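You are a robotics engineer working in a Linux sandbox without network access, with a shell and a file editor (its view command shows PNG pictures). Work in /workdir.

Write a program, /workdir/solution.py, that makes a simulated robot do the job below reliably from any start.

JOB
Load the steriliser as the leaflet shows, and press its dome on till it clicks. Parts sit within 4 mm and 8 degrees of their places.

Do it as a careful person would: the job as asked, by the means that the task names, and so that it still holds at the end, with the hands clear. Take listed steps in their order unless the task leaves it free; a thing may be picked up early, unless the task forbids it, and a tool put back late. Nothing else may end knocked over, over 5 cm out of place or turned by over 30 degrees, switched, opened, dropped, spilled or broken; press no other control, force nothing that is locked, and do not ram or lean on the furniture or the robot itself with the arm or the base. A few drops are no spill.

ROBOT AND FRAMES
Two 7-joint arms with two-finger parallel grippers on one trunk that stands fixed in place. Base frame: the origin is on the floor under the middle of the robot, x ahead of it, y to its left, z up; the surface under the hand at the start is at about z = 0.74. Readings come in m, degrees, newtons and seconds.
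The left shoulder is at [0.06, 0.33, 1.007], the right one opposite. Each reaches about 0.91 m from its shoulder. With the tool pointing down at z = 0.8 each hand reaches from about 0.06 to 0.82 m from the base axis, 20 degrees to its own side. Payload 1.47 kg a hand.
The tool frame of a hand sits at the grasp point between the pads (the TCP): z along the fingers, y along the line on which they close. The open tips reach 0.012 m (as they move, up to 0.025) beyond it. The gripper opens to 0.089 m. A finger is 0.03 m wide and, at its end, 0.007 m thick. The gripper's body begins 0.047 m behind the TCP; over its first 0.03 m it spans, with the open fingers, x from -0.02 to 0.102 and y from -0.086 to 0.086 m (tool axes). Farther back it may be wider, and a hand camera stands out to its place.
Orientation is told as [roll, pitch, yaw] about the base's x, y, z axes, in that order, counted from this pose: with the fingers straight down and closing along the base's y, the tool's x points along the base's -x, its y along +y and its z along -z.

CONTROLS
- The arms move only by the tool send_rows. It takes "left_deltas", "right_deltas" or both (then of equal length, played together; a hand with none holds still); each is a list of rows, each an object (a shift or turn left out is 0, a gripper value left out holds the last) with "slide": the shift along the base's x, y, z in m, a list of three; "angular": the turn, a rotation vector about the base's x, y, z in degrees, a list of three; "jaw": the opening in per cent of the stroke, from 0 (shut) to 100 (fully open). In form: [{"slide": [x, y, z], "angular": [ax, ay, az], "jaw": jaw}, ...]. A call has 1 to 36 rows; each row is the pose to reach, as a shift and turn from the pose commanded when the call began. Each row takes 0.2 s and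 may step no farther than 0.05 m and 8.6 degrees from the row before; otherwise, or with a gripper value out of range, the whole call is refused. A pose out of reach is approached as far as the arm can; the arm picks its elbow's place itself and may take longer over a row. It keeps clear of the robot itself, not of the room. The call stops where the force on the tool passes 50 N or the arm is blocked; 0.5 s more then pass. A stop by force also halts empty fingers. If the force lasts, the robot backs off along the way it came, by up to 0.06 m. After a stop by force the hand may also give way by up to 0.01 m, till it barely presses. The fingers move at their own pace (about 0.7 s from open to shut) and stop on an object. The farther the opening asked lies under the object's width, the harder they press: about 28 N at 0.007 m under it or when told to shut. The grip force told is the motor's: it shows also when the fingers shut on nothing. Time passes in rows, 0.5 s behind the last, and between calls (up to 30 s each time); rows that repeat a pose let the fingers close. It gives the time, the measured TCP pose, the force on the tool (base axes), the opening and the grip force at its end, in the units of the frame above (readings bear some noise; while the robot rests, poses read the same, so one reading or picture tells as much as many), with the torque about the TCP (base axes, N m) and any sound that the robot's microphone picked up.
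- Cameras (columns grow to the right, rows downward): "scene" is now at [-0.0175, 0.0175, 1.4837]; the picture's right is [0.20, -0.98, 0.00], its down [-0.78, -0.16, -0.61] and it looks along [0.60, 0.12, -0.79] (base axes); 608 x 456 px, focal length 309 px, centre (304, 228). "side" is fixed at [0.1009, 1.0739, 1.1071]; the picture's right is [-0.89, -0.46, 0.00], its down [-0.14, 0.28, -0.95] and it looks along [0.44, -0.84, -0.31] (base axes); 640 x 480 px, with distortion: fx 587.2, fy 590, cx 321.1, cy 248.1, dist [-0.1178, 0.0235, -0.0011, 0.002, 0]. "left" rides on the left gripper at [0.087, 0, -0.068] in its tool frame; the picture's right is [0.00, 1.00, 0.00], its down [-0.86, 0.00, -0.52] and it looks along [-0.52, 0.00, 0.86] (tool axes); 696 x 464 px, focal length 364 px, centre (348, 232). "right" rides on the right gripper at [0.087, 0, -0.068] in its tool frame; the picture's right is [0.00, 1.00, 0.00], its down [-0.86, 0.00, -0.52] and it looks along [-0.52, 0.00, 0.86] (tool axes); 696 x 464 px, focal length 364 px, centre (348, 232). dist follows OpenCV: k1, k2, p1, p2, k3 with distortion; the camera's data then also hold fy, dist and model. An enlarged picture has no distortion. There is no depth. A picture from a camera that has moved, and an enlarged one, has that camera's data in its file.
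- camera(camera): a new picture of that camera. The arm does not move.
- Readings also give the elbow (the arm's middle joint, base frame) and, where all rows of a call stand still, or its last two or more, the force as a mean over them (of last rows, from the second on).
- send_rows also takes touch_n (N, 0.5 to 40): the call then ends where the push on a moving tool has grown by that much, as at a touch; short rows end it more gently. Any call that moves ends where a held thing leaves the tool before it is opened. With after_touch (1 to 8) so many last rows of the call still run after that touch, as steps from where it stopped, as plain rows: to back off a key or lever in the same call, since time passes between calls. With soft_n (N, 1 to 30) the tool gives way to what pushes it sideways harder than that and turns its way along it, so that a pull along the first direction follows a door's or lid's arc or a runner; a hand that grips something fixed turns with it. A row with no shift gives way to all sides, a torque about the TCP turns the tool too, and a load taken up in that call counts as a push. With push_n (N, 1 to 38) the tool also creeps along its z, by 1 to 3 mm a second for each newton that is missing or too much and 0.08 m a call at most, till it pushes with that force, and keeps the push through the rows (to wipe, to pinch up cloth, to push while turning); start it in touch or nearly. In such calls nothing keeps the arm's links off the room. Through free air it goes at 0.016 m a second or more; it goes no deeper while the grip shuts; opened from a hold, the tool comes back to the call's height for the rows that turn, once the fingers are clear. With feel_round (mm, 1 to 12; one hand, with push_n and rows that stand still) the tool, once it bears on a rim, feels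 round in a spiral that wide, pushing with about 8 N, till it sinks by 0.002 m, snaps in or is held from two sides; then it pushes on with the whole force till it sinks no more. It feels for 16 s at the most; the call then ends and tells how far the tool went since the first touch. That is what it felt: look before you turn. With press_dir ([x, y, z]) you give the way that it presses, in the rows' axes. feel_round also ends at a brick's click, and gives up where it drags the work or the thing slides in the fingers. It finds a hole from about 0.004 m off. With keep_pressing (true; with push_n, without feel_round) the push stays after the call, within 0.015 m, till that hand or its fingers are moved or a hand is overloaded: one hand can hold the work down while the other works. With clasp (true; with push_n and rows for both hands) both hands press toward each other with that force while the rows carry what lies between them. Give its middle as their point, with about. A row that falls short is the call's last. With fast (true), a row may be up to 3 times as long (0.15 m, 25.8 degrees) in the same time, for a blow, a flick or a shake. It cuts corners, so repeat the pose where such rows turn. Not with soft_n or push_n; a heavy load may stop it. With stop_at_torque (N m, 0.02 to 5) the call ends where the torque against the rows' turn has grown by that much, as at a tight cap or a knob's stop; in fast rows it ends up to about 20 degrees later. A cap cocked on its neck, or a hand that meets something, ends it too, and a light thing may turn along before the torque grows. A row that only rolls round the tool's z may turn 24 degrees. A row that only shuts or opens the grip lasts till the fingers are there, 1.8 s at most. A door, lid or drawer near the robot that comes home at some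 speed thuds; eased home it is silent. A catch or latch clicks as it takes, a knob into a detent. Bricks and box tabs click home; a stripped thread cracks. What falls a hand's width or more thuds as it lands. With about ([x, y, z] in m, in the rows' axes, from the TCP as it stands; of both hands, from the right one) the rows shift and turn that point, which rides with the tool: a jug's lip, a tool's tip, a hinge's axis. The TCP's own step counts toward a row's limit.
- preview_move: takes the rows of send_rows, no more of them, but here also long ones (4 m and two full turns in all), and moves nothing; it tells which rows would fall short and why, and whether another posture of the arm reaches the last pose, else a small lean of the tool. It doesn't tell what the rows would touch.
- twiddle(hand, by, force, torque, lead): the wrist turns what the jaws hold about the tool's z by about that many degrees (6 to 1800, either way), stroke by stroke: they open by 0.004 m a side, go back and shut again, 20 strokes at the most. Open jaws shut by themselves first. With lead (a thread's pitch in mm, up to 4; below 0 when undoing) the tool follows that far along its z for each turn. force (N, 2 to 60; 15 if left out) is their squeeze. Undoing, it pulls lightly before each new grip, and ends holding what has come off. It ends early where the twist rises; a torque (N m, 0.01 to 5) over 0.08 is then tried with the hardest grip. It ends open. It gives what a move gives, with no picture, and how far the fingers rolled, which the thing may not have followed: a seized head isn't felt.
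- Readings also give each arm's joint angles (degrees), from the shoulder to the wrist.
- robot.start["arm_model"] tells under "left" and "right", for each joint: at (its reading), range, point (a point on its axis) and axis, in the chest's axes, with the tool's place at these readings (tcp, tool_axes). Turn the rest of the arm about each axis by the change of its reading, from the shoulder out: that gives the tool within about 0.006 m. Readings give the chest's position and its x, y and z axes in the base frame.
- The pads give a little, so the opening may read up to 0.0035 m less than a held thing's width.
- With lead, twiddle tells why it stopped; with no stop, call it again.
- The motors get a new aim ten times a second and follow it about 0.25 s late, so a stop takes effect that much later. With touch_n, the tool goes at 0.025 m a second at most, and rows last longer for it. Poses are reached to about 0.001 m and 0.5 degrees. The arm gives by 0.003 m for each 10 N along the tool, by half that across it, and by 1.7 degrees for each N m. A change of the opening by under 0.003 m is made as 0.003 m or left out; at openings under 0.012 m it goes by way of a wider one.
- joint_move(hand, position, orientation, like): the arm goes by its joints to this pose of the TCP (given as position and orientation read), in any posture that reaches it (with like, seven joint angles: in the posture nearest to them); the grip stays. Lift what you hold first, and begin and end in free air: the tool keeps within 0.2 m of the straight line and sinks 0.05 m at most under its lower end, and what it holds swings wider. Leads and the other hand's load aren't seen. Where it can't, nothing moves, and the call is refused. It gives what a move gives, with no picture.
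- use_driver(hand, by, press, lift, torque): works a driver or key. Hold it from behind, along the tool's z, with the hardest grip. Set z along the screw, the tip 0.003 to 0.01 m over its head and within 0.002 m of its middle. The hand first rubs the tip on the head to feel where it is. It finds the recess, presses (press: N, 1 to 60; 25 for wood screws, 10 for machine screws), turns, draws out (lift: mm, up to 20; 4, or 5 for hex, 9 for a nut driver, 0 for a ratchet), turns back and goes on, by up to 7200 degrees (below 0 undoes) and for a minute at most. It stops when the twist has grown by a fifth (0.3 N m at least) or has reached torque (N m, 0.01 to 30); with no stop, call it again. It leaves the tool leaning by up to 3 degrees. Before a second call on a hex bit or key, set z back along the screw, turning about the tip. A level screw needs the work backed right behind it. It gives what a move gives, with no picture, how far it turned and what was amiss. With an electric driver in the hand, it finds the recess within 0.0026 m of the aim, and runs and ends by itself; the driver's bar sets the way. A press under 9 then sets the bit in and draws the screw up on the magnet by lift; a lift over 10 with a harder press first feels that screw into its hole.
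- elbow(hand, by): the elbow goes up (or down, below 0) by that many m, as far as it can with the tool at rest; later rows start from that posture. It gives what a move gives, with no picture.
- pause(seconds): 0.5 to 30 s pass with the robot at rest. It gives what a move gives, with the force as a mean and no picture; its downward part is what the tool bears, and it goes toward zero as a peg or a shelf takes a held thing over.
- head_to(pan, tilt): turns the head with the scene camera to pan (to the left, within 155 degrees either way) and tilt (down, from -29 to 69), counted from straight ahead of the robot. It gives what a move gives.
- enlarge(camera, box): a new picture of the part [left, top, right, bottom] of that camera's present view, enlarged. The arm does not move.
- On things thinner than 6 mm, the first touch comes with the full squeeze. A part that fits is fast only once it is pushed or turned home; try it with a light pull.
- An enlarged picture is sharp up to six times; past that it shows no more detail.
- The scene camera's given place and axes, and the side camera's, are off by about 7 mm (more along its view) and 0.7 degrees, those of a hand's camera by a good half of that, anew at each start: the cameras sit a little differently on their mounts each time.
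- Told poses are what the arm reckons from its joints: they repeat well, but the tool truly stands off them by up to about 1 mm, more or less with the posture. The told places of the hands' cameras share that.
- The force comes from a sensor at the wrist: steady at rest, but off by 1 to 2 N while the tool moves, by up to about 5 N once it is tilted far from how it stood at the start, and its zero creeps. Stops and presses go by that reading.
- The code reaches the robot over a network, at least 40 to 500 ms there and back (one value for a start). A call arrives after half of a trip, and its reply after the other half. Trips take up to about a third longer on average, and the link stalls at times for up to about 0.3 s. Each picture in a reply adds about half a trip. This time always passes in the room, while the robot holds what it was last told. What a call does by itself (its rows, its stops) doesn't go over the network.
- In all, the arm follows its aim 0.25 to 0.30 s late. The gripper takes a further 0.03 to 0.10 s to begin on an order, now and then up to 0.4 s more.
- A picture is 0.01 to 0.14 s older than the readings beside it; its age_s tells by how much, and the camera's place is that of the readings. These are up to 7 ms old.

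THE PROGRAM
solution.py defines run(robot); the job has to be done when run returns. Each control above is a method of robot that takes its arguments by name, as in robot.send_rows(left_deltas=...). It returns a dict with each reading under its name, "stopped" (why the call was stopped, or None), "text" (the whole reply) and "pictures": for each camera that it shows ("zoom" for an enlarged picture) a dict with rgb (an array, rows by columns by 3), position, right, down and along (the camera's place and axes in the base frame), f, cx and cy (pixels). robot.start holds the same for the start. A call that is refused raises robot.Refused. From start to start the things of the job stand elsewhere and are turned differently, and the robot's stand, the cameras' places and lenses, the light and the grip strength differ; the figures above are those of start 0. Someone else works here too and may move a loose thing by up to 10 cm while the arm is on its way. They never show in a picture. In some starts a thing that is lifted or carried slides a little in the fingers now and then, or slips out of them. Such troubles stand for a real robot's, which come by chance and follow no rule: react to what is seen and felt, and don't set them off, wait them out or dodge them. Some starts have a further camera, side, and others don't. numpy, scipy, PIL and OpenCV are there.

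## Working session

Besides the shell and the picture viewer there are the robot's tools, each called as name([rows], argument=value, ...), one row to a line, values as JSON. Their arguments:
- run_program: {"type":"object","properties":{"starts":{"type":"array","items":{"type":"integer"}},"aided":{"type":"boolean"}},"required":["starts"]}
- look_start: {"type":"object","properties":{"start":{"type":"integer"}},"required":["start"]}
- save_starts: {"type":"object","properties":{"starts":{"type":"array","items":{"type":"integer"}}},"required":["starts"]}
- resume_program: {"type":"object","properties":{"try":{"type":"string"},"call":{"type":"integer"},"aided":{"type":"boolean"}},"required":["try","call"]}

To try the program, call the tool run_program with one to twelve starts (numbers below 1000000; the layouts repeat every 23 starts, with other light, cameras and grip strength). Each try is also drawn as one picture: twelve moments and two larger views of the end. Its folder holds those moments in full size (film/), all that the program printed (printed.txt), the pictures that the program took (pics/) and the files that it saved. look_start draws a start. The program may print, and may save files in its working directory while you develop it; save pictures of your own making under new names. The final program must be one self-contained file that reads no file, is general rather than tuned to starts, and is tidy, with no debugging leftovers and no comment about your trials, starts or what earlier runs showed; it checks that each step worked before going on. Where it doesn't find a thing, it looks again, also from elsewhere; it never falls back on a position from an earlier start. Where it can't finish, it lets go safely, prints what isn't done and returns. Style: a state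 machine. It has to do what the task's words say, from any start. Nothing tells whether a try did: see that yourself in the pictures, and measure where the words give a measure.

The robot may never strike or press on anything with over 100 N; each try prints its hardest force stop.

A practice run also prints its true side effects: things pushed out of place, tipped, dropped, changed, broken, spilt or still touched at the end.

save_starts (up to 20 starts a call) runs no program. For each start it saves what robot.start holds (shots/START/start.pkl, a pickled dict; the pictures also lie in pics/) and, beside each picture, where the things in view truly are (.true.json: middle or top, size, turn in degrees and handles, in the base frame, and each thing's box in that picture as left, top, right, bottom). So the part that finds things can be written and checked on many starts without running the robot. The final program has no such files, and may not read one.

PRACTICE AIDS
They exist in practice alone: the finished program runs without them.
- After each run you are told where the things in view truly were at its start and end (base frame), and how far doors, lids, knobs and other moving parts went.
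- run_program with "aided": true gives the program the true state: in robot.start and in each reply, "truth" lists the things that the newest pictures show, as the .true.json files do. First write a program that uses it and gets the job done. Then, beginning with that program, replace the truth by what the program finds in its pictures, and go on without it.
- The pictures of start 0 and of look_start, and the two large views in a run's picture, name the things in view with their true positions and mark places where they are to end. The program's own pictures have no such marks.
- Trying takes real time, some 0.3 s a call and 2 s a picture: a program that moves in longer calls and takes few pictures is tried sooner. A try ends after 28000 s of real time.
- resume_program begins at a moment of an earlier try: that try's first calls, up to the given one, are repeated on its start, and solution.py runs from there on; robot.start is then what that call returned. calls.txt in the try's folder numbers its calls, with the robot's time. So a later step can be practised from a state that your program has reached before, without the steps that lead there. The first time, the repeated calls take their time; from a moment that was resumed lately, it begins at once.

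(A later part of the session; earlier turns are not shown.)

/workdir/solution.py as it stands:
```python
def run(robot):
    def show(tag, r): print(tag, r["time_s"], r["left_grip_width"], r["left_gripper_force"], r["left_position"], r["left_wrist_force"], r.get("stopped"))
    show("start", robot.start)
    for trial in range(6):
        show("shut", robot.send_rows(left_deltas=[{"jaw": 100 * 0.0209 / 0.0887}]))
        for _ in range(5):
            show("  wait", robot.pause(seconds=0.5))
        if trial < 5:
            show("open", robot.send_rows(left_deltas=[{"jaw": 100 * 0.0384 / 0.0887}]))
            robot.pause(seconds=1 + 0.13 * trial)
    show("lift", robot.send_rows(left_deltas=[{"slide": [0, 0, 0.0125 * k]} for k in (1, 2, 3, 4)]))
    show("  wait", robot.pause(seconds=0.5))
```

```bash
cd /workdir && ls src tools && wc -l src/*.py && cat build.sh
```

```text
src:
10_geometry.py
20_shapes.py
25_gripper.py
30_vision.py
35_search.py
40_arm.py
50_plan.py
55_scene.py
60_job.py

tools:
brief.sh
calib0.py
chroma.py
dbg_b.py
dbg_b2.py
dbg_h.py
dbg_t.py
dbg_t2.py
dbg_v.py
held.py
heldtest.py
line.py
list_starts.py
log.sh
mont.py
off.py
plan.py
rect.py
sub.py
surv.py
test_plan.py
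test_survey.py
tools_truth.py
  132 src/10_geometry.py
  261 src/20_shapes.py
   37 src/25_gripper.py
  322 src/30_vision.py
  208 src/35_search.py
  252 src/40_arm.py
  168 src/50_plan.py
  179 src/55_scene.py
  393 src/60_job.py
 1952 total
#!/bin/bash
cd /workdir; out=solution.py; : > $out
for f in src/[0-9]*.py "$@"; do cat $f >> $out; printf '\n\n' >> $out; done
python3 - <<'PY'
s=open('/workdir/solution.py').read().rstrip('\n')+'\n'; open('/workdir/solution.py','w').write(s); compile(s,'solution.py','exec')
PY
```

```bash
cd /workdir && cat src/10_geometry.py src/20_shapes.py src/25_gripper.py
```

```text
"""Load a bottle steriliser as its leaflet shows and press the dome home.

The hand cameras find every thing by fitting its shape to coloured edges. A planner picks the hand,
the grasp and the tool poses that are in reach and clear of the other things; a part that cannot go
to its place in one move is first set down on the table, nearer or more upright. Each part is
measured again in the fingers before it is put in, and checked in its place afterwards.
"""
from dataclasses import dataclass, field, replace
from enum import Enum, auto
from functools import cache, cached_property
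from itertools import product

import cv2
import numpy as np
from scipy.spatial.transform import Rotation, Slerp

MM = 0.001
DEGREE = np.pi / 180
TABLE = 0.74
UP = np.array([0.0, 0.0, 1.0])


# ---------------------------------------------------------------- geometry

def unit(v):
    return v / np.maximum(np.linalg.norm(v, axis=-1, keepdims=True), 1e-12)


def dot(a, b):
    return np.sum(a * b, axis=-1)


def turn(vector):
    return Rotation.from_rotvec(vector).as_matrix()


def heading(angle):
    return np.stack([np.cos(angle), np.sin(angle), np.zeros_like(angle, dtype=float)], axis=-1)


def bearing(v):
    return np.arctan2(v[..., 1], v[..., 0])


def wrap(angle):
    return (angle + np.pi) % (2 * np.pi) - np.pi


def angle_between(a, b):
    return np.degrees(np.arccos(np.clip(dot(unit(a), unit(b)), -1, 1)))


def swing(a, b):
    """The shortest rotation vector that takes direction a to direction b."""
    normal = np.cross(a, b)
    size = np.linalg.norm(normal)
    return normal / size * np.arctan2(size, a @ b) if size > 1e-9 else np.array([np.pi * (a @ b < 0), 0, 0])


def grid(xs, ys, zs):
    return np.stack(np.meshgrid(xs, ys, zs), axis=-1).reshape(-1, 3)


def directions(tilts, count):
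    """Axes at these angles (degrees) from the vertical, spread round it."""
    axes = []
    for tilt in np.radians(tilts):
        around = np.linspace(0, 2 * np.pi, count if np.sin(tilt) > 0.01 else 1, endpoint=False)
        axes.append(np.sin(tilt) * heading(around) + np.cos(tilt) * UP)
    return np.concatenate(axes)


@dataclass(frozen=True, eq=False)
class Pose:
    """A place and its axes, or an array of them."""
    p: np.ndarray
    R: np.ndarray

    @staticmethod
    def along(p, axis):
        """With z along the axis and y level."""
        R = Rotation.from_euler("ZY", [bearing(axis), angle_between(axis, UP) * DEGREE]).as_matrix()
        return Pose(np.asarray(p, float), R)

    @staticmethod
    def flat(x, y, z, yaw=0.0):
        return Pose(np.array([x, y, z], float), turn(yaw * UP))

    @property
    def axis(self):
        return self.R[..., 2]

    @property
    def tilt(self):
        return angle_between(self.axis, UP)

    def __getitem__(self, which):
        return Pose(self.p[which], self.R[which])

    def __mul__(self, other):
        return Pose(self.p + (self.R @ other.p[..., None])[..., 0], self.R @ other.R)

    def inverse(self):
        R = np.swapaxes(self.R, -1, -2)
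        return Pose(-(R @ self.p[..., None])[..., 0], R)

    def apply(self, points):
        return points @ np.swapaxes(self.R, -1, -2) + (self.p if self.p.ndim == 1 else self.p[..., None, :])

    def local(self, points):
        return (points - self.p) @ self.R

    def moved(self, shift):
        return Pose(self.p + shift, self.R)

    def turned(self, vector, centre):
        R = turn(vector)
        return Pose(centre + R @ (self.p - centre), R @ self.R)

    def angle_to(self, other):
        return np.degrees(Rotation.from_matrix(other.R @ np.swapaxes(self.R, -1, -2)).magnitude())


def attitude(azimuth, roll, lean):
    """Tool axes with the camera on the side of the azimuth and the fingers leaning that way from straight down."""
    angles = np.stack(np.broadcast_arrays(azimuth, roll, -lean), axis=-1)
    return Rotation.from_euler("ZXY", angles).as_matrix() @ np.diag([1.0, -1.0, -1.0])


def attitude_angles(R):
    """Azimuth, roll and lean of tool axes."""
    return bearing(R[..., 1]) + np.pi / 2, -np.arcsin(np.clip(R[..., 2, 1], -1, 1)), np.arctan2(R[..., 2, 0], -R[..., 2, 2])
# ---------------------------------------------------------------- shapes of the things

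# A collar's lining shows purple through its open end, and is too dark to tell through the hole in its top.
PURPLE, PINK, AMBER, GREEN, WHITE, CLEAR, LINING, NOTHING = range(8)


class Lathe:
    """A body of revolution about its z axis, from runs of (colour, radius, height, radius, height, ...) in mm.

    A glassy one is known by its clear outline and the rim of its mouth as well as by its colours.
    """
    CELL = 0.5 * MM
    BORDER = 0.05

    def __init__(self, *runs, glassy=False):
        corners, colours = [], []
        for colour, *values in runs:
            for corner in zip(values[::2], values[1::2]):
                corners.append(corner)
                colours.append(colour)
        self.outline = np.array(corners, float) * MM
        self.colours, self.glassy = np.array(colours[1:]), glassy
        self.radius, self.height = self.outline.max(axis=0)
        self.size = np.hypot(self.radius, self.height / 2)
        self.middle = self.height / 2 * UP

    @cached_property
    def skin(self):
        return self.surface(1.8 * MM)

    @cached_property
    def field(self):
        r, z = np.meshgrid(np.arange(0, self.radius + self.BORDER, self.CELL),
                           np.arange(-self.BORDER, self.height + self.BORDER, self.CELL), indexing="ij")
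        distance, inside = np.full(r.shape, np.inf), np.zeros(r.shape, bool)
        for (r0, z0), (r1, z1) in zip(self.outline[:-1], self.outline[1:]):
            t = np.clip(((r - r0) * (r1 - r0) + (z - z0) * (z1 - z0)) / ((r1 - r0) ** 2 + (z1 - z0) ** 2), 0, 1)
            distance = np.minimum(distance, np.hypot(r - r0 - t * (r1 - r0), z - z0 - t * (z1 - z0)))
            if z0 != z1:
                inside ^= ((z0 > z) != (z1 > z)) & (r < r0 + (z - z0) * (r1 - r0) / (z1 - z0))
        return np.where(inside, -distance, distance).astype(np.float32)

    def distance(self, points):
        """Signed distance from the surface; no more than BORDER is told."""
        r = np.rint(np.hypot(points[..., 0], points[..., 1]) / self.CELL).astype(int)
        z = np.rint((points[..., 2] + self.BORDER) / self.CELL).astype(int)
        return self.field[np.minimum(r, self.field.shape[0] - 1), np.clip(z, 0, self.field.shape[1] - 1)]

    def cast(self, eye, rays):
        """The colour that each ray from the eye meets first, and how far along the ray."""
        (r0, z0), (r1, z1) = self.outline[:-1].T, self.outline[1:].T
        rise = np.where(z1 == z0, 1e-6, z1 - z0)
        slope = (r1 - r0) / rise
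        radius, growth = r0 + slope * (eye[2] - z0), slope * rays[:, 2:]
        a = dot(rays[:, :2], rays[:, :2])[:, None] - growth ** 2
        b = (rays[:, :2] @ eye[:2])[:, None] - radius * growth
        c = eye[:2] @ eye[:2] - radius ** 2
        with np.errstate(invalid="ignore", divide="ignore"):
            root = np.sqrt(b * b - a * c)
            t = np.stack([(-b - root) / a, (-b + root) / a])
            share = (eye[2] + t * rays[:, 2:] - z0) / rise
            t = np.where((share >= 0) & (share <= 1) & (t > 0), t, np.inf).min(axis=0)
        nearest = t.min(axis=1)
        colours = np.where(self.colours == LINING, PURPLE if eye[2] < 0 else CLEAR, self.colours)
        return np.where(np.isfinite(nearest), colours[t.argmin(axis=1)], NOTHING), nearest

    def edges(self, eye):
        """Points on the borders of the coloured areas seen from the eye, their outward normals and colours."""
        points, tangents = [], []
        for r, z in self.outline[self.outline[:, 0] > 0]:
            around = np.linspace(0, 2 * np.pi, int(np.clip(r / MM * 3, 16, 90)), endpoint=False)
            points.append(r * heading(around) + z * UP)
            tangents.append(heading(around + np.pi / 2))
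        for (r0, z0), (r1, z1) in zip(self.outline[:-1], self.outline[1:]):
            if abs(z1 - z0) < 3 * MM:
                continue
            cosine = (r0 + (r1 - r0) / (z1 - z0) * (eye[2] - z0)) / max(np.hypot(*eye[:2]), 1e-9)
            if abs(cosine) < 1:
                for side in heading(bearing(eye) + np.arccos(cosine) * np.array([-1, 1])):
                    low, high = r0 * side + z0 * UP, r1 * side + z1 * UP
                    line = np.linspace(low, high, int(abs(z1 - z0) / (2.5 * MM)) + 2)[1:-1]
                    points.append(line)
                    tangents.append(np.broadcast_to(high - low, line.shape))
        points = np.concatenate(points)
        normals = unit(np.cross(points - eye, np.concatenate(tangents)))
        ahead, behind = (self.cast(eye, points + side * 0.1 * MM * normals - eye)[0] for side in (1, -1))
        colours = np.minimum(ahead, behind)
        keep = (ahead != behind) & (colours <= WHITE)
        clear = self.glassy & (((ahead == NOTHING) != (behind == NOTHING)) | (points[:, 2] == 0))
        normals[ahead < behind] *= -1
        return (np.concatenate([points[keep], points[clear]]), np.concatenate([normals[keep], normals[clear]]),
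                np.concatenate([colours[keep], np.full(clear.sum(), CLEAR)]))

    def hides(self, eye, points):
        """Which of the points lie behind the body, seen from the eye."""
        return self.cast(eye, points - eye)[1] < 0.995

    def surface(self, spacing):
        """Points spread over the surface."""
        rings = []
        for a, b in zip(self.outline[:-1], self.outline[1:]):
            for r, z in np.linspace(a, b, int(np.linalg.norm(b - a) / spacing) + 1, endpoint=False):
                around = np.linspace(0, 2 * np.pi, int(2 * np.pi * r / spacing) + 4, endpoint=False)
                rings.append(r * heading(around) + z * UP)
        return np.concatenate(rings)

    def resting(self, spot, axis):
        """The pose with that axis in which the body touches the table, its middle over the spot."""
        return Pose.along(spot - self.middle[2] * axis * [1, 1, 0] - self.lowest(axis) * UP, axis)

    def lowest(self, axis):
        """Height of the lowest point over the body's origin when its axis points that way."""
        level = np.hypot(axis[..., 0], axis[..., 1])[..., None]
        return np.min(self.outline[:, 1] * axis[..., 2:] - self.outline[:, 0] * level, axis=-1)


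class Block:
    """A box between two corners, in mm."""

    def __init__(self, low, high):
        self.low, self.high = np.array(low, float) * MM, np.array(high, float) * MM
        self.middle, self.half = (self.low + self.high) / 2, (self.high - self.low) / 2
        self.size = np.linalg.norm(self.half)

    @cached_property
    def skin(self):
        return self.surface(2.5 * MM)

    def distance(self, points):
        beyond = np.abs(points - self.middle) - self.half
        return np.linalg.norm(np.maximum(beyond, 0), axis=-1) + np.minimum(beyond.max(axis=-1), 0)

    def surface(self, spacing):
        ticks = [np.linspace(a, b, int(np.ceil((b - a) / spacing)) + 1) for a, b in zip(self.low, self.high)]
        points = grid(*ticks)
        return points[self.distance(points) > -1e-6]

    def hides(self, eye, points):
        """Which of the points lie behind the box, seen from the eye."""
        with np.errstate(divide="ignore", invalid="ignore"):
            ends = (np.stack([self.low, self.high])[:, None] - eye) / (points - eye)
        enter, leave = ends.min(axis=0).max(axis=-1), ends.max(axis=0).min(axis=-1)
        return (enter < leave) & (enter < 1) & (leave > 0)


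COLLAR = Lathe((PURPLE, 17.5, 0, 21, 0, 21, 18, 19.8, 19.5, 12.3, 19.5), (LINING, 12.3, 16.5, 17.5, 16.5, 17.5, 0))
TEAT = Lathe((AMBER, 0, 0, 17.5, 0, 17.5, 2, 12.7, 2.2, 12.7, 15.5, 5.2, 26, 5.2, 30, 5.7, 34, 3.8, 37.2, 0, 38))
SOOTHER = Lathe((AMBER, 0, 0, 4, 0, 6.7, 8, 5, 18, 5, 24), (PINK, 12, 24, 20, 27, 20, 29, 18, 30.3, 9.3, 31),
                (WHITE, 9.3, 42, 7, 45, 0, 45))
BOTTLE = Lathe((CLEAR, 0, 0, 16.5, 0, 16.5, 12, 24.5, 22, 24.5, 27), (PURPLE, 24.5, 41.5), (CLEAR, 24.5, 92.5),
               (PURPLE, 24.5, 107), (CLEAR, 23.5, 110, 20, 112, 0, 112), glassy=True)
DOME = Lathe((CLEAR, 0, 125, 80, 122, 96, 112, 101, 100, 109.5, 0), (GREEN, 111.5, 0, 111.5, 11),
             (CLEAR, 110, 11.5, 103, 100, 98, 114, 81, 124.5, 14, 128), (GREEN, 14, 141, 18, 143, 18, 155, 15, 158, 0, 158))
RACK = Lathe((GREEN, 0, 0, 103, 0, 103, 4, 9, 4, 9, 63, 12, 66, 12, 76, 10, 78, 0, 78))
BASE = Lathe((CLEAR, 0, 0, 104, 0, 116, 26, 117, 42), (WHITE, 115, 42, 112.5, 30, 107, 30, 104, 19, 97, 19, 90, 3, 0, 3))
CONE_PEG = Lathe((GREEN, 0, 0, 13.2, 0, 13.2, 17, 6, 34, 0, 34))
STEP_PEG = Lathe((GREEN, 0, 0, 11.2, 0, 11.2, 21.5, 8.3, 24.5, 8.3, 31, 4, 37.5, 0, 37.5))
TUBE = Lathe((GREEN, 8, 0, 12, 0, 12, 34.5, 10, 34.5, 8, 31.5, 8, 0))
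BOARD_PEG = Lathe((WHITE, 0, 0, 13.2, 0, 13.2, 40, 0, 40))

STATIONS = [CONE_PEG, STEP_PEG, CONE_PEG, STEP_PEG, CONE_PEG, TUBE, STEP_PEG, TUBE]
STATION_SPOTS = 70 * MM * heading(np.radians(45) * np.arange(8))
RACK_HOLES = np.concatenate([r * MM * heading(np.radians(22.5 + 45 * np.arange(8))) for r in (30, 42, 92)]) + 4 * MM * UP
RACK_LEDGE, DOME_LEDGE = 18 * MM, 30.5 * MM
CARD_SLOPE = np.radians(53.5)
CARD = Pose(np.zeros(3), turn([0, np.pi / 2 - CARD_SLOPE, 0]))


@dataclass(frozen=True)
class Grip:
    """A round stretch of a part that the pads can take, in mm."""
    radius: float
    low: float
    high: float
    soft: bool = False

    @property
    def width(self):
        return 2 * self.radius * MM

    @property
    def middle(self):
        return (self.low + self.high) / 2 * MM * UP

    @property
    def squeezed(self):
        """The opening to ask for."""
        return self.width - (4.5 if self.soft else 8) * MM


@dataclass(frozen=True, eq=False)
class Kind:
    """A sort of thing.

    grips: where it may be taken; spare grips serve only to shift it on the table.
    rests: tilts (degrees) at which it may be let go on the table, each with the tilt it settles at.
    pivot: the height (mm) about which it looks much the same upside down.
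    least_share: the share of its marks that pictures must bear out for it to count as seen.
    """
    name: str
    count: int
    shape: object
    fittings: tuple = ()
    grips: tuple = ()
    spare_grips: tuple = ()
    rests: tuple = ((0, 0),)
    pivot: float = None
    least_share: float = 0.45


def fittings_at(shapes, spots):
    return tuple((shape, Pose.flat(*spot)) for shape, spot in zip(shapes, spots))


collar_kind = Kind("collar", 3, COLLAR, grips=(Grip(21, 0, 18),),
                   rests=((0, 0), (20, 0), (36, 0), (90, 90), (102, 90)), pivot=9.75)
teat_kind = Kind("teat", 3, TEAT, grips=(Grip(12.7, 2.5, 15.5, soft=True),), rests=((0, 0), (22, 0), (38, 0), (108, 108)))
soother_kind = Kind("soother", 2, SOOTHER, grips=(Grip(9.3, 31, 42), Grip(20, 26, 30)),
                    rests=((59, 59), (72, 59), (129, 129), (115, 129)), pivot=28)
bottle_kind = Kind("bottle", 3, BOTTLE, grips=(Grip(24.5, 72, 107),), spare_grips=(Grip(24.5, 27, 62), Grip(16.5, 0, 12)),
                   rests=((0, 0), (90, 90)), pivot=67, least_share=0.35)
dome_kind = Kind("dome", 1, DOME, grips=(Grip(18, 143, 155),), least_share=0.3)
rack_kind = Kind("rack", 1, RACK, fittings_at(STATIONS, STATION_SPOTS), (Grip(12, 66, 76),), least_share=0.25)
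base_kind = Kind("base", 1, BASE, least_share=0.35)
board_kind = Kind("board", 1, Block((-32, -195, 0), (32, 195, 9.5)),
                  fittings_at([BOARD_PEG] * 5, [(0, y * MM, 0) for y in (-166, -83, 0, 83, 166)]))
leaflet_kind = Kind("leaflet", 1, Block((0, -210, 0), (190, 210, 5)), ((Block((0, -210, 0), (5, 210, 330)), CARD),))

# The leaflet's steps in their order; for the small parts, the pegs they go on and their height (mm) over the rack's foot.
STEPS = [rack_kind, collar_kind, teat_kind, soother_kind, bottle_kind, dome_kind]
PLACES = {collar_kind: (STEP_PEG, 4), teat_kind: (STEP_PEG, 23.5), soother_kind: (TUBE, 10.5), bottle_kind: (CONE_PEG, 4)}


@dataclass(eq=False)
class Thing:
    kind: Kind
    pose: Pose
    squash: np.ndarray = field(default_factory=lambda: np.eye(3))

    @property
    def middle(self):
        return self.pose.apply(self.kind.shape.middle)

    def lookalikes(self):
        """A copy of this thing, and one turned end for end if it could be mistaken for that."""
        poses = [self.pose]
        if self.kind.pivot:
            poses.append(self.pose.turned(np.pi * Pose.along(UP, self.pose.axis).R[:, 1], self.pose.apply(self.kind.pivot * MM * UP)))
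        return [Thing(self.kind, pose) for pose in poses]

    def bodies(self):
        return [(self.kind.shape, self.pose)] + [(shape, self.pose * pose) for shape, pose in self.kind.fittings]

    def hides(self, eye, points):
        """Which of the points lie behind this thing, seen from the eye."""
        behind, rays = np.zeros(len(points), bool), unit(points - eye)
        for shape, pose in self.bodies():
            near = np.linalg.norm(np.cross(pose.apply(shape.middle) - eye, rays), axis=1) < shape.size
            if near.any():
                behind[near] |= shape.hides(pose.local(eye), pose.local(points[near]))
        return behind
# ---------------------------------------------------------------- shape of the gripper

STROKE = 88.7 * MM
PAD_LENGTH, PAD_HALF = 40 * MM, 15.5 * MM
CAMERA_SPOT = np.array([0.087, 0.0, -0.068])
CAMERA_VIEW = np.array([-0.5176, 0.0, 0.8556])


def fingertip(width):
    """How far the tips stand beyond the tool's origin at this opening: each finger swings on a 55 mm link."""
    return np.sqrt((55 * MM) ** 2 - (width / 2 - 8.9 * MM) ** 2) - 30.04 * MM


def finger_blocks(width):
    """Pad, finger back, knuckle and outer link of both fingers, in tool axes."""
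    y, z = width / 2 / MM, fingertip(width) / MM
    blocks = []
    for half, near, far, back, front in ((15.5, 0, 7, 40, 0), (8, 7, 13.5, 40, 8.5), (14, 0, 20, 70, 39),
                                         (7, 15, 33, 80, 48), (7, 30, 50 - y / 7, 92, 60)):
        blocks.append(Block((-half, y + near, z - back), (half, y + far, z - front)))
        blocks.append(Block((-half, -y - far, z - back), (half, -y - near, z - front)))
    return blocks


HAND_BLOCKS = [Block((-24, -51, -95), (24, 51, -47)), Block((-36, -48, -165), (36, 48, -95)),
               Block((-62, -18, -128), (-30, 18, -79)), Block((72, -16, -102), (109, 16, -64)),
               Block((30, -7, -130), (80, 7, -92))]


@cache
def gripper_points(width, closed):
    """Points all over the gripper at that opening, and on the tips as far out as they swing in closing."""
    fingers = finger_blocks(width)
    points = [block.surface(6 * MM) for block in fingers[:4]] + [block.surface(11 * MM) for block in fingers[4:]]
    tips = np.concatenate(points[:4])
    tips = tips[tips[:, 2] > fingertip(width) - 9 * MM] + (fingertip(closed) - fingertip(width)) * UP
    return np.concatenate([tips] + points + [block.surface(16 * MM) for block in HAND_BLOCKS])
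```

```bash
cd /workdir && cat src/40_arm.py src/50_plan.py
```

```text
# ---------------------------------------------------------------- room to move

class Terrain:
    """Heights of the things over the table, widened by several margins. What is above it can go straight up or down."""
    CORNER, SIZE = np.array([0.15, -0.78]), np.array([1150, 1680])
    MARGINS = (1, 2, 3, 5, 8, 15)
    LEVEL = 0.1 * MM

    def __init__(self, things, floor=TABLE):
        heights = np.full(self.SIZE, floor / self.LEVEL, np.int16)
        for thing in things:
            for shape, pose in thing.bodies():
                points = pose.apply(shape.skin)
                np.maximum.at(heights.ravel(), self.cells(points), (points[:, 2] / self.LEVEL).astype(np.int16))
        heights = cv2.morphologyEx(heights, cv2.MORPH_CLOSE, np.ones((3, 3), np.uint8))
        self.maps = {}
        for margin, growth in zip(self.MARGINS, np.diff(self.MARGINS, prepend=0)):
            heights = cv2.dilate(heights, cv2.getStructuringElement(cv2.MORPH_ELLIPSE, (2 * growth + 1,) * 2))
            self.maps[margin] = heights.ravel()

    def cells(self, points):
        rows, columns = (np.clip(((points[..., k] - self.CORNER[k]) / MM).astype(int), 0, self.SIZE[k] - 1) for k in (0, 1))
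        return rows * self.SIZE[1] + columns

    def gap(self, points, margin=15, cells=None):
        """How far each set of points is above what lies within the margin (mm) of it."""
        heights = self.maps[margin][self.cells(points) if cells is None else cells]
        return np.min(points[..., 2] - self.LEVEL * heights, axis=-1)

    def clearance(self, points):
        """The room (mm) round each set of points; room below counts for more than room to the side."""
        cells = self.cells(points)
        return np.max([np.minimum(margin, 1.6 / MM * self.gap(points, margin, cells)) for margin in self.MARGINS[:-1]], axis=0)

    def room_at(self, spots):
        """How far these spots on the table are from the nearest thing."""
        clear = (self.LEVEL * self.maps[1] < TABLE + MM).reshape(self.SIZE)
        return MM * cv2.distanceTransform(clear.astype(np.uint8), cv2.DIST_L2, 5).ravel()[self.cells(spots)]


# ---------------------------------------------------------------- the arms

class Interrupted(Exception):
    """A move did not end as planned."""


class Refusal(Interrupted):
    """The robot would not begin a move."""


def about_y(angle):
    return turn(angle[..., None] * [0.0, 1.0, 0.0])


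def about_z(angle):
    return turn(angle[..., None] * UP)


class Arm:
    """One arm. Its joints turn in turn about z and y; the left arm's readings count the turns about z backwards."""
    UPPER_ARM, FOREARM, HAND = np.array([[0.0525, 0, 0.293], [-0.0775, 0, 0.3425], [-0.076, 0, 0.247]])
    SPAN = 0.637
    BALL = directions([90, 115, 145, 180], 10)
    FLIP = np.diag([-1.0, 1, -1])

    def __init__(self, robot, side):
        self.robot, self.side = robot, side
        sign = 1 if side == "left" else -1
        self.senses = np.resize([-sign, 1], 7)
        self.shoulder = np.array([0.06, 0.33 * sign, 1.007])
        self.parking = Pose(np.array([0.33, 0.5 * sign, 1.1]), attitude(20 * DEGREE * sign, 0.0, 0.0))
        self.mount, self.clicks = Mount(), 0
        self.read(robot.start)

    def read(self, reply):
        R = Rotation.from_euler("xyz", reply[self.side + "_orientation"], degrees=True).as_matrix() @ self.FLIP
        self.tool = Pose(np.array(reply[self.side + "_position"], float), R)
        self.joints = self.senses * np.radians(reply[self.side + "_joint angles"])
        self.width = reply[self.side + "_grip_width"]
        self.grip_force = reply[self.side + "_gripper_force"]
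        self.force = np.array(reply[self.side + "_wrist_force"], float)
        self.clicks += any(line.startswith("heard") and ("snap" in line or "click" in line) for line in reply["text"].splitlines())

    def look(self):
        return View(self.robot.camera(camera=self.side)["pictures"][self.side], self.mount, self.tool, self.width)

    # What the arm can do.

    def links(self, joints):
        """The poses of the forearm (at the wrist) and of the tool, for an array of postures."""
        q = joints.T
        upper = about_z(q[0]) @ about_y(q[1]) @ about_z(q[2])
        lower = upper @ about_y(q[3])
        forearm = Pose(self.shoulder + upper @ self.UPPER_ARM + lower @ self.FOREARM, lower @ about_z(q[4]))
        hand = forearm.R @ about_y(q[5])
        return forearm, Pose(forearm.p + hand @ self.HAND, hand @ about_z(q[6] + np.pi))

    def postures(self, tools, lift=0.0, step=10, near=None):
        """For an array of tool poses, the least strained postures with the elbow up, and their strains.

        Each turn of the last joint fixes the wrist and so the forearm; the right turn sets the wrist's hinge square to it.
        """
        last = np.radians(np.arange(-160, 161, step))
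        x, y, z = (tools.R[:, None, :, k] for k in range(3))
        cosine, sine = np.cos(last)[:, None], np.sin(last)[:, None]
        offset, hinge = cosine * x - sine * y, -sine * x - cosine * y
        wrist = tools.p[:, None] - self.HAND[2] * z + self.HAND[0] * offset - self.shoulder
        level, height = np.hypot(wrist[..., 0], wrist[..., 1]), wrist[..., 2]
        (a, a_angle), (b, b_angle) = ((np.linalg.norm(v), np.arctan2(v[0], v[2])) for v in (self.UPPER_ARM, self.FOREARM))
        bend = np.arccos(np.clip((level ** 2 + height ** 2 - a * a - b * b) / (2 * a * b), -1, 1))
        first = bearing(wrist)
        second = np.arctan2(level, height) - np.arctan2(b * np.sin(bend), a + b * np.cos(bend)) - a_angle
        fourth = bend + a_angle - b_angle
        outward, pitch = heading(first), (second + fourth)[..., None]
        forearm, under = np.sin(pitch) * outward + np.cos(pitch) * UP, np.cos(pitch) * outward - np.sin(pitch) * UP
        fifth = np.arctan2(-dot(hinge, under), dot(hinge, np.cross(UP, outward)))
        sixth = np.arctan2(dot(forearm, offset), dot(forearm, z))
        joints = np.stack(np.broadcast_arrays(first, second, 0.0, fourth, fifth, sixth, last), axis=-1)
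        askew = np.maximum(np.abs(dot(forearm, hinge)) / DEGREE - 0.65 * step, 0)
        span = np.hypot(level, np.maximum(np.abs(height), height + lift))
        strain = ((last / (150 * DEGREE)) ** 2 + (fifth / (90 * DEGREE)) ** 2 + (np.maximum(span - 0.56, 0) / 0.07) ** 2
                  + (np.maximum(30 * DEGREE - sixth, 0) / (30 * DEGREE)) ** 2 + askew ** 2)
        strain[(askew > 4) | (span > self.SPAN) | (level < 0.2) | (wrist[..., 0] < 0.12) | (fourth > 165 * DEGREE)
               | (np.abs(fifth) > 140 * DEGREE) | (sixth < -70 * DEGREE) | (sixth > 160 * DEGREE)] += 1000
        best = np.argmin(strain + (0 if near is None else 4 * np.sum((joints - near) ** 2, axis=-1)), axis=1)
        rows = np.arange(len(best))
        return joints[rows, best], np.where(strain[rows, best] < 1000, strain[rows, best], np.inf)

    def posture(self, tool, near=None):
        return self.postures(tool[None], step=1, near=near)[0][0]

    @staticmethod
    def poise(tools):
        """A merit for the attitude of each tool pose; minus infinity where it leans too far."""
        _, roll, lean = attitude_angles(tools.R)
        possible = (lean > -46 * DEGREE) & (lean < 64 * DEGREE) & (np.abs(roll) < 22 * DEGREE)
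        strain = (lean / np.where(lean > 0, 38 * DEGREE, 28 * DEGREE)) ** 2 + (roll / (12 * DEGREE)) ** 2
        return np.where(possible, -strain, -np.inf)

    def body(self, joints, points, tools=None):
        """Points on the gripper (given in tool axes), the wrist and the forearm, for an array of postures."""
        forearm, reached = self.links(joints)
        tools = tools or reached
        balls = [(tools.p - back * tools.axis, 0.052) for back in (0.19, 0.23, 0.27)]
        balls += [(forearm.p + side * width * forearm.R[..., 1] - back * forearm.axis, 0.05)
                  for back, width in ((0, 0.055), (0.07, 0.055), (0.14, 0.04), (0.21, 0.015)) for side in (-1, 0, 1)]
        return np.concatenate([tools.apply(points)] + [middle[:, None] + r * self.BALL for middle, r in balls], axis=1)

    # Moving.

    def command(self, control, **arguments):
        """Calls a control of the robot. Tells whether a touch ended the call; any other stop interrupts."""
        try:
            reply = control(**arguments)
        except self.robot.Refused as refusal:
            raise Refusal(str(refusal)) from None
        self.read(reply)
        if reply["stopped"] and "as much as was asked" not in reply["stopped"]:
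            raise Interrupted(reply["stopped"])
        return bool(reply["stopped"])

    def send(self, rows, **options):
        return self.command(self.robot.send_rows, **{self.side + "_deltas": rows}, **options)

    def follow(self, path, step=0.03, touch=None):
        """Goes from where the tool is along a path (an array of poses). Tells whether a touch ended the move."""
        start = self.tool
        poses = self.paced(Pose(np.concatenate([[start.p], path.p]), np.concatenate([[start.R], path.R])), step)
        while poses:
            part, poses = poses[:36], poses[36:]
            rows = [{"slide": (pose.p - start.p).tolist(),
                     "angular": Rotation.from_matrix(pose.R @ start.R.T).as_rotvec(degrees=True).tolist()} for pose in part]
            if self.send(rows, **({"touch_n": touch} if touch else {})):
                return True
            start = part[-1]
        return False

    @staticmethod
    def paced(path, step):
        """Poses along a path, no more than a step or six degrees apart."""
        effort = np.hypot(np.linalg.norm(np.diff(path.p, axis=0), axis=1) / step, path[:-1].angle_to(path[1:]) / 6.5)
        effort = np.concatenate([[0], np.cumsum(effort + 1e-6)])
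        marks = np.linspace(0, effort[-1], int(effort[-1]) + 2)[1:]
        places = np.column_stack([np.interp(marks, effort, column) for column in path.p.T])
        return [Pose(p, R) for p, R in zip(places, Slerp(effort, Rotation.from_matrix(path.R))(marks).as_matrix())]

    def glide(self, goal, step=0.02, touch=None):
        return self.follow(goal[None], step, touch)

    def settle(self, goal):
        """Makes up what the arm fell short of a goal."""
        for _ in range(3):
            miss, askew = np.linalg.norm(goal.p - self.tool.p), self.tool.angle_to(goal)
            if miss < 0.7 * MM and askew < 0.4:
                return
            self.glide(goal)
        if np.linalg.norm(goal.p - self.tool.p) > 2.5 * MM or self.tool.angle_to(goal) > 2:
            raise Interrupted("the arm does not reach its pose")

    def shaft(self, tool, joints, height):
        """Tool poses from this one straight up to the height, drawn in where the arm would not reach."""
        rises = np.linspace(0, max(height - tool.p[2], 0), 20)[:, None] * UP
        wrists = self.links(joints[None])[0].p - self.shoulder + rises
        span = max(self.SPAN, np.linalg.norm(wrists[0]))
        allowed = np.sqrt(span ** 2 - np.minimum(wrists[:, 2], 0.55) ** 2)
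        drawn = np.minimum(allowed / np.hypot(wrists[:, 0], wrists[:, 1]) - 1, 0)[:, None] * wrists * [1, 1, 0]
        return Pose(tool.p + rises + drawn, np.tile(tool.R, (20, 1, 1)))

    def swing_to(self, goal, joints):
        """Moves the joints evenly to that posture, in stretches short enough to keep near the planned way."""
        count = int(np.abs(joints - self.joints)[:6].max() / (60 * DEGREE)) + 1
        stops = np.linspace(self.joints, joints, count + 1)[1:]
        for tool, like in zip([*self.links(stops)[1][:-1], goal], stops):
            orientation = Rotation.from_matrix(tool.R @ self.FLIP).as_euler("xyz", degrees=True)
            try:
                self.command(self.robot.joint_move, hand=self.side, position=tool.p.tolist(),
                             orientation=orientation.tolist(), like=np.degrees(self.senses * like).tolist())
            except Refusal:
                way = self.links(np.linspace(self.joints, like, 20))[1]
                self.follow(way.moved(np.linspace(self.tool.p - way.p[0], tool.p - way.p[-1], 20)))

    def travel(self, goal, terrain, over=0.0, load=np.zeros((0, 3))):
        """Up, across the terrain and down to that far over the goal. The load is points on what the hand holds."""
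        points = np.concatenate([gripper_points(round(self.width, 3), round(self.width, 3)), load])
        final = self.posture(goal)
        goal = goal.moved(over * UP)
        final = self.posture(goal, near=final)
        for height in np.arange(min(self.tool.p[2], goal.p[2]), 1.3, 0.015):
            ascent, descent = self.shaft(self.tool, self.joints, height), self.shaft(goal, final, height)
            start = self.joints + self.posture(ascent[-1], self.joints) - self.posture(self.tool, self.joints)
            end = self.posture(descent[-1], near=final)
            if terrain.gap(self.body(np.linspace(start, end, 60), points)).min() > 0.02:
                break
        else:
            raise Interrupted("there is no clear way")
        if height > self.tool.p[2] + 3 * MM:
            self.follow(ascent)
        self.swing_to(descent[-1], end)
        if height > goal.p[2] + MM:
            self.follow(descent[::-1])
        if np.linalg.norm(goal.p - self.tool.p) > 4 * MM or self.tool.angle_to(goal) > 2:
            self.settle(goal)

    def holds(self, grip):
        return self.grip_force > (1.5 if grip.soft else 10) and self.width < grip.width + 3 * MM

    def set_jaw(self, width):
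        if abs(width - self.width) > MM or self.grip_force > 1:
            self.send([{"jaw": float(np.clip(100 * width / STROKE, 0, 100))}])

    def wait(self):
        self.command(self.robot.pause, seconds=0.5)
# ---------------------------------------------------------------- planning

@cache
def grasps_of(kind, grip):
    """The tool poses, in the part's frame, that close on the grip and touch the part nowhere else, and their merits."""
    lean, side, depth = grid(np.arange(-180, 180, 10) * DEGREE, np.arange(-12, 13, 3) * MM,
                             np.array([-2, 0.5, 2.5, 4, 6, 8, 11, 15, 20, 26]) * MM).T
    R, tip = attitude(0.0, 0.0, lean), fingertip(grip.width)
    spots = np.column_stack([side, np.zeros_like(side), tip - depth])
    tools = Pose(grip.middle - dot(R, spots[:, None]), R)
    line = tools.inverse().apply(MM * grid([0], [0], np.linspace(grip.low, grip.high, 16)))
    inside = np.min([PAD_HALF - np.abs(line[..., 0]), tip - line[..., 2], line[..., 2] - tip + PAD_LENGTH], axis=0)
    hold = np.clip((inside - MM) / (4 * MM), 0, 1).mean(axis=1) * (grip.high - grip.low)
    tools, merits = tools[hold > 3], -20 / hold[hold > 3] - (side[hold > 3] / (18 * MM)) ** 2
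    pad = finger_blocks(grip.width)[0].surface(2.5 * MM) + [0, 2 * MM, 0]
    points = np.concatenate([pad, gripper_points(grip.width + 4 * MM, grip.width)])
    margins = np.where(points[:, 2] < -0.046, 4 * MM, 1.3 * MM)
    bodies = Thing(kind, Pose.flat(0, 0, 0)).bodies()
    free = np.array([all(np.all(shape.distance(pose.local(tool.apply(points))) > margins) for shape, pose in bodies)
                     for tool in tools])
    return tools[free], merits[free]


def tightness(room):
    return np.where(room < 1, np.inf, 16 / np.maximum(room, 1))


def stances(arm, pose, grasps, points, terrain, shunned=()):
    """For each grasp of a part at that pose, the best turn about the part's axis: its merit and its tool pose."""
    spins = Pose(np.zeros((24, 3)), about_z(np.arange(24) * 15 * DEGREE))
    tools = (Pose.along(pose.p, pose.axis) * spins)[None] * grasps[:, None]
    merits, joints = arm.poise(tools), np.zeros(tools.p.shape[:2] + (7,))
    for failed in shunned:
        alike = (np.linalg.norm(tools.p - failed.p, axis=-1) < 0.03) & (dot(tools.R, failed.R).sum(axis=-1) > 2.8)
        merits[alike] -= 5

    def open_ones():
        indices = np.argwhere(np.isfinite(merits))
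        return [tuple(chunk.T) for chunk in np.array_split(indices, len(indices) // 500 + 1) if len(chunk)]

    rough = np.zeros_like(merits)
    for subset in (points[:60:3], points[::7]):
        for which in open_ones():
            rough[which] = tightness(terrain.clearance(tools[which].apply(subset)))
        merits[np.isinf(rough)] = -np.inf
    for which in open_ones():
        joints[which], strain = arm.postures(tools[which], lift=0.09)
        merits[which] -= strain
    merits[np.argsort(np.argsort(rough - merits, axis=1), axis=1) >= 6] = -np.inf
    for which in open_ones():
        merits[which] -= tightness(terrain.clearance(arm.body(joints[which], points, tools[which])))
    best = (np.arange(len(merits)), merits.argmax(axis=1))
    return merits[best], tools[best]


def viewpoint(arm, terrain, target, side, distance):
    """A tool pose from which the hand's camera sees the target, as near as may be from that side and distance."""
    azimuth, lean, farther = grid(np.arange(0, 360, 10) * DEGREE, np.arange(-20, 41, 10) * DEGREE, [1, 1.15, 1.35, 1.7]).T
    R = attitude(azimuth, 0.0, lean)
    tools = Pose(target - R @ CAMERA_SPOT - (distance * farther)[:, None] * (R @ CAMERA_VIEW), R)
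    joints, strain = arm.postures(tools)
    merits = arm.poise(tools) - strain - (wrap(azimuth - side) / (20 * DEGREE)) ** 2 - 12 * (farther - 1)
    merits[terrain.gap(arm.body(joints, gripper_points(STROKE, STROKE), tools)) < 0.025] = -np.inf
    return tools[np.argmax(merits)] if np.isfinite(merits.max()) else None


@dataclass
class Move:
    """One arm takes a part with the tool at the pick pose and lets it go at the goal: its seat, or a rest on the table."""
    merit: float
    arm: Arm
    part: Thing
    grip: Grip
    opening: float
    pick: Pose
    goal: Pose
    rest: Pose = None
    held: Pose = None
    mishaps: int = 0

    @property
    def load(self):
        """Points on the held part, in tool axes."""
        return self.held.apply(self.part.kind.shape.surface(0.01))


def best_of(moves):
    return max((move for move in moves if move and np.isfinite(move.merit)), key=lambda move: move.merit, default=None)


class Planner:
    """Weighs the ways of moving one part among the other things."""
    RELEASE = 7 * MM
    GOOD = -19

    def __init__(self, arms, part, things, shunned=()):
        self.arms, self.part, self.things, self.shunned, self.picks = arms, part, things, shunned, {}
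        self.without = Terrain([thing for thing in things if thing is not part])

    @cached_property
    def with_part(self):
        return Terrain(self.things)

    @cached_property
    def holds(self):
        """The arms and grips that can take the part now; a spare grip only if no other can."""
        for grips in (self.part.kind.grips, self.part.kind.spare_grips):
            if holds := [hold for hold in product(self.arms, grips) if any(np.isfinite(pick[0]) for pick in self.picks_of(*hold))]:
                return holds
        return []

    def picks_of(self, arm, grip):
        """For each grasp: the merit, tool pose and opening of the best way to take the part."""
        if (arm, grip) not in self.picks:
            grasps, holds = grasps_of(self.part.kind, grip)
            widest = 2 * self.part.kind.shape.radius
            openings = [grip.width + 13 * MM, grip.width + 8 * MM]
            if self.part.pose.tilt > 20 and grip.width < widest < 0.05:
                openings.append(widest + 11 * MM)
            ways = [stances(arm, self.part.pose, grasps, gripper_points(opening, grip.width), self.with_part, self.shunned)
                    for opening in openings]
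            best = np.argmax([merits for merits, _ in ways], axis=0)
            self.picks[arm, grip] = [(ways[k][0][i] + holds[i], ways[k][1][i], openings[k]) for i, k in enumerate(best)]
        return self.picks[arm, grip]

    def places(self, arm, grip, grasps, goal):
        return stances(arm, goal, grasps, gripper_points(grip.width + self.RELEASE, grip.width), self.without)

    def best_move(self, goal, rest=None):
        moves = []
        for arm, grip in self.holds:
            picks = self.picks_of(arm, grip)
            merits = np.array([pick[0] for pick in picks])
            usable = np.nonzero(np.isfinite(merits))[0]
            merits = merits[usable] + self.places(arm, grip, grasps_of(self.part.kind, grip)[0][usable], goal)[0]
            _, tool, opening = picks[usable[np.argmax(merits)]]
            moves.append(Move(merits.max(), arm, self.part, grip, opening, tool, goal, rest))
        return best_of(moves)

    def rests(self, spots):
        """Ways to put the part on the table: the pose in which it is let go and that in which it settles."""
        shape = self.part.kind.shape
        for spot, (tilt, settled) in product(spots, self.part.kind.rests):
            axes = directions([tilt], 8)
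            for axis, final in zip(axes, np.resize(directions([settled], 8), axes.shape)):
                yield shape.resting(spot, axis), shape.resting(spot, final)

    def relay(self, spots, seat, to_beat):
        """A move to a rest on the table from which the part goes to its seat better, or else the most upright rest."""
        endings = []
        for arm, grip in product(self.arms, self.part.kind.grips):
            grasps, holds = grasps_of(self.part.kind, grip)
            merits = holds + self.places(arm, grip, grasps, seat)[0]
            if np.isfinite(merits).any():
                endings.append((arm, grip, grasps[np.isfinite(merits)], merits[np.isfinite(merits)]))
        best = None
        for goal, rest in self.rests(spots if endings else []):
            move = self.best_move(goal, rest)
            if not move or move.merit <= to_beat:
                continue
            onward = max(-100 - rest.tilt + move.merit,
                         *(np.max(merits + self.places(arm, grip, grasps, rest)[0]) for arm, grip, grasps, merits in endings))
            if min(move.merit, onward) > to_beat:
                to_beat = min(move.merit, onward)
                best = replace(move, merit=to_beat)
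            if to_beat > self.GOOD + 3:
                break
        return best
```

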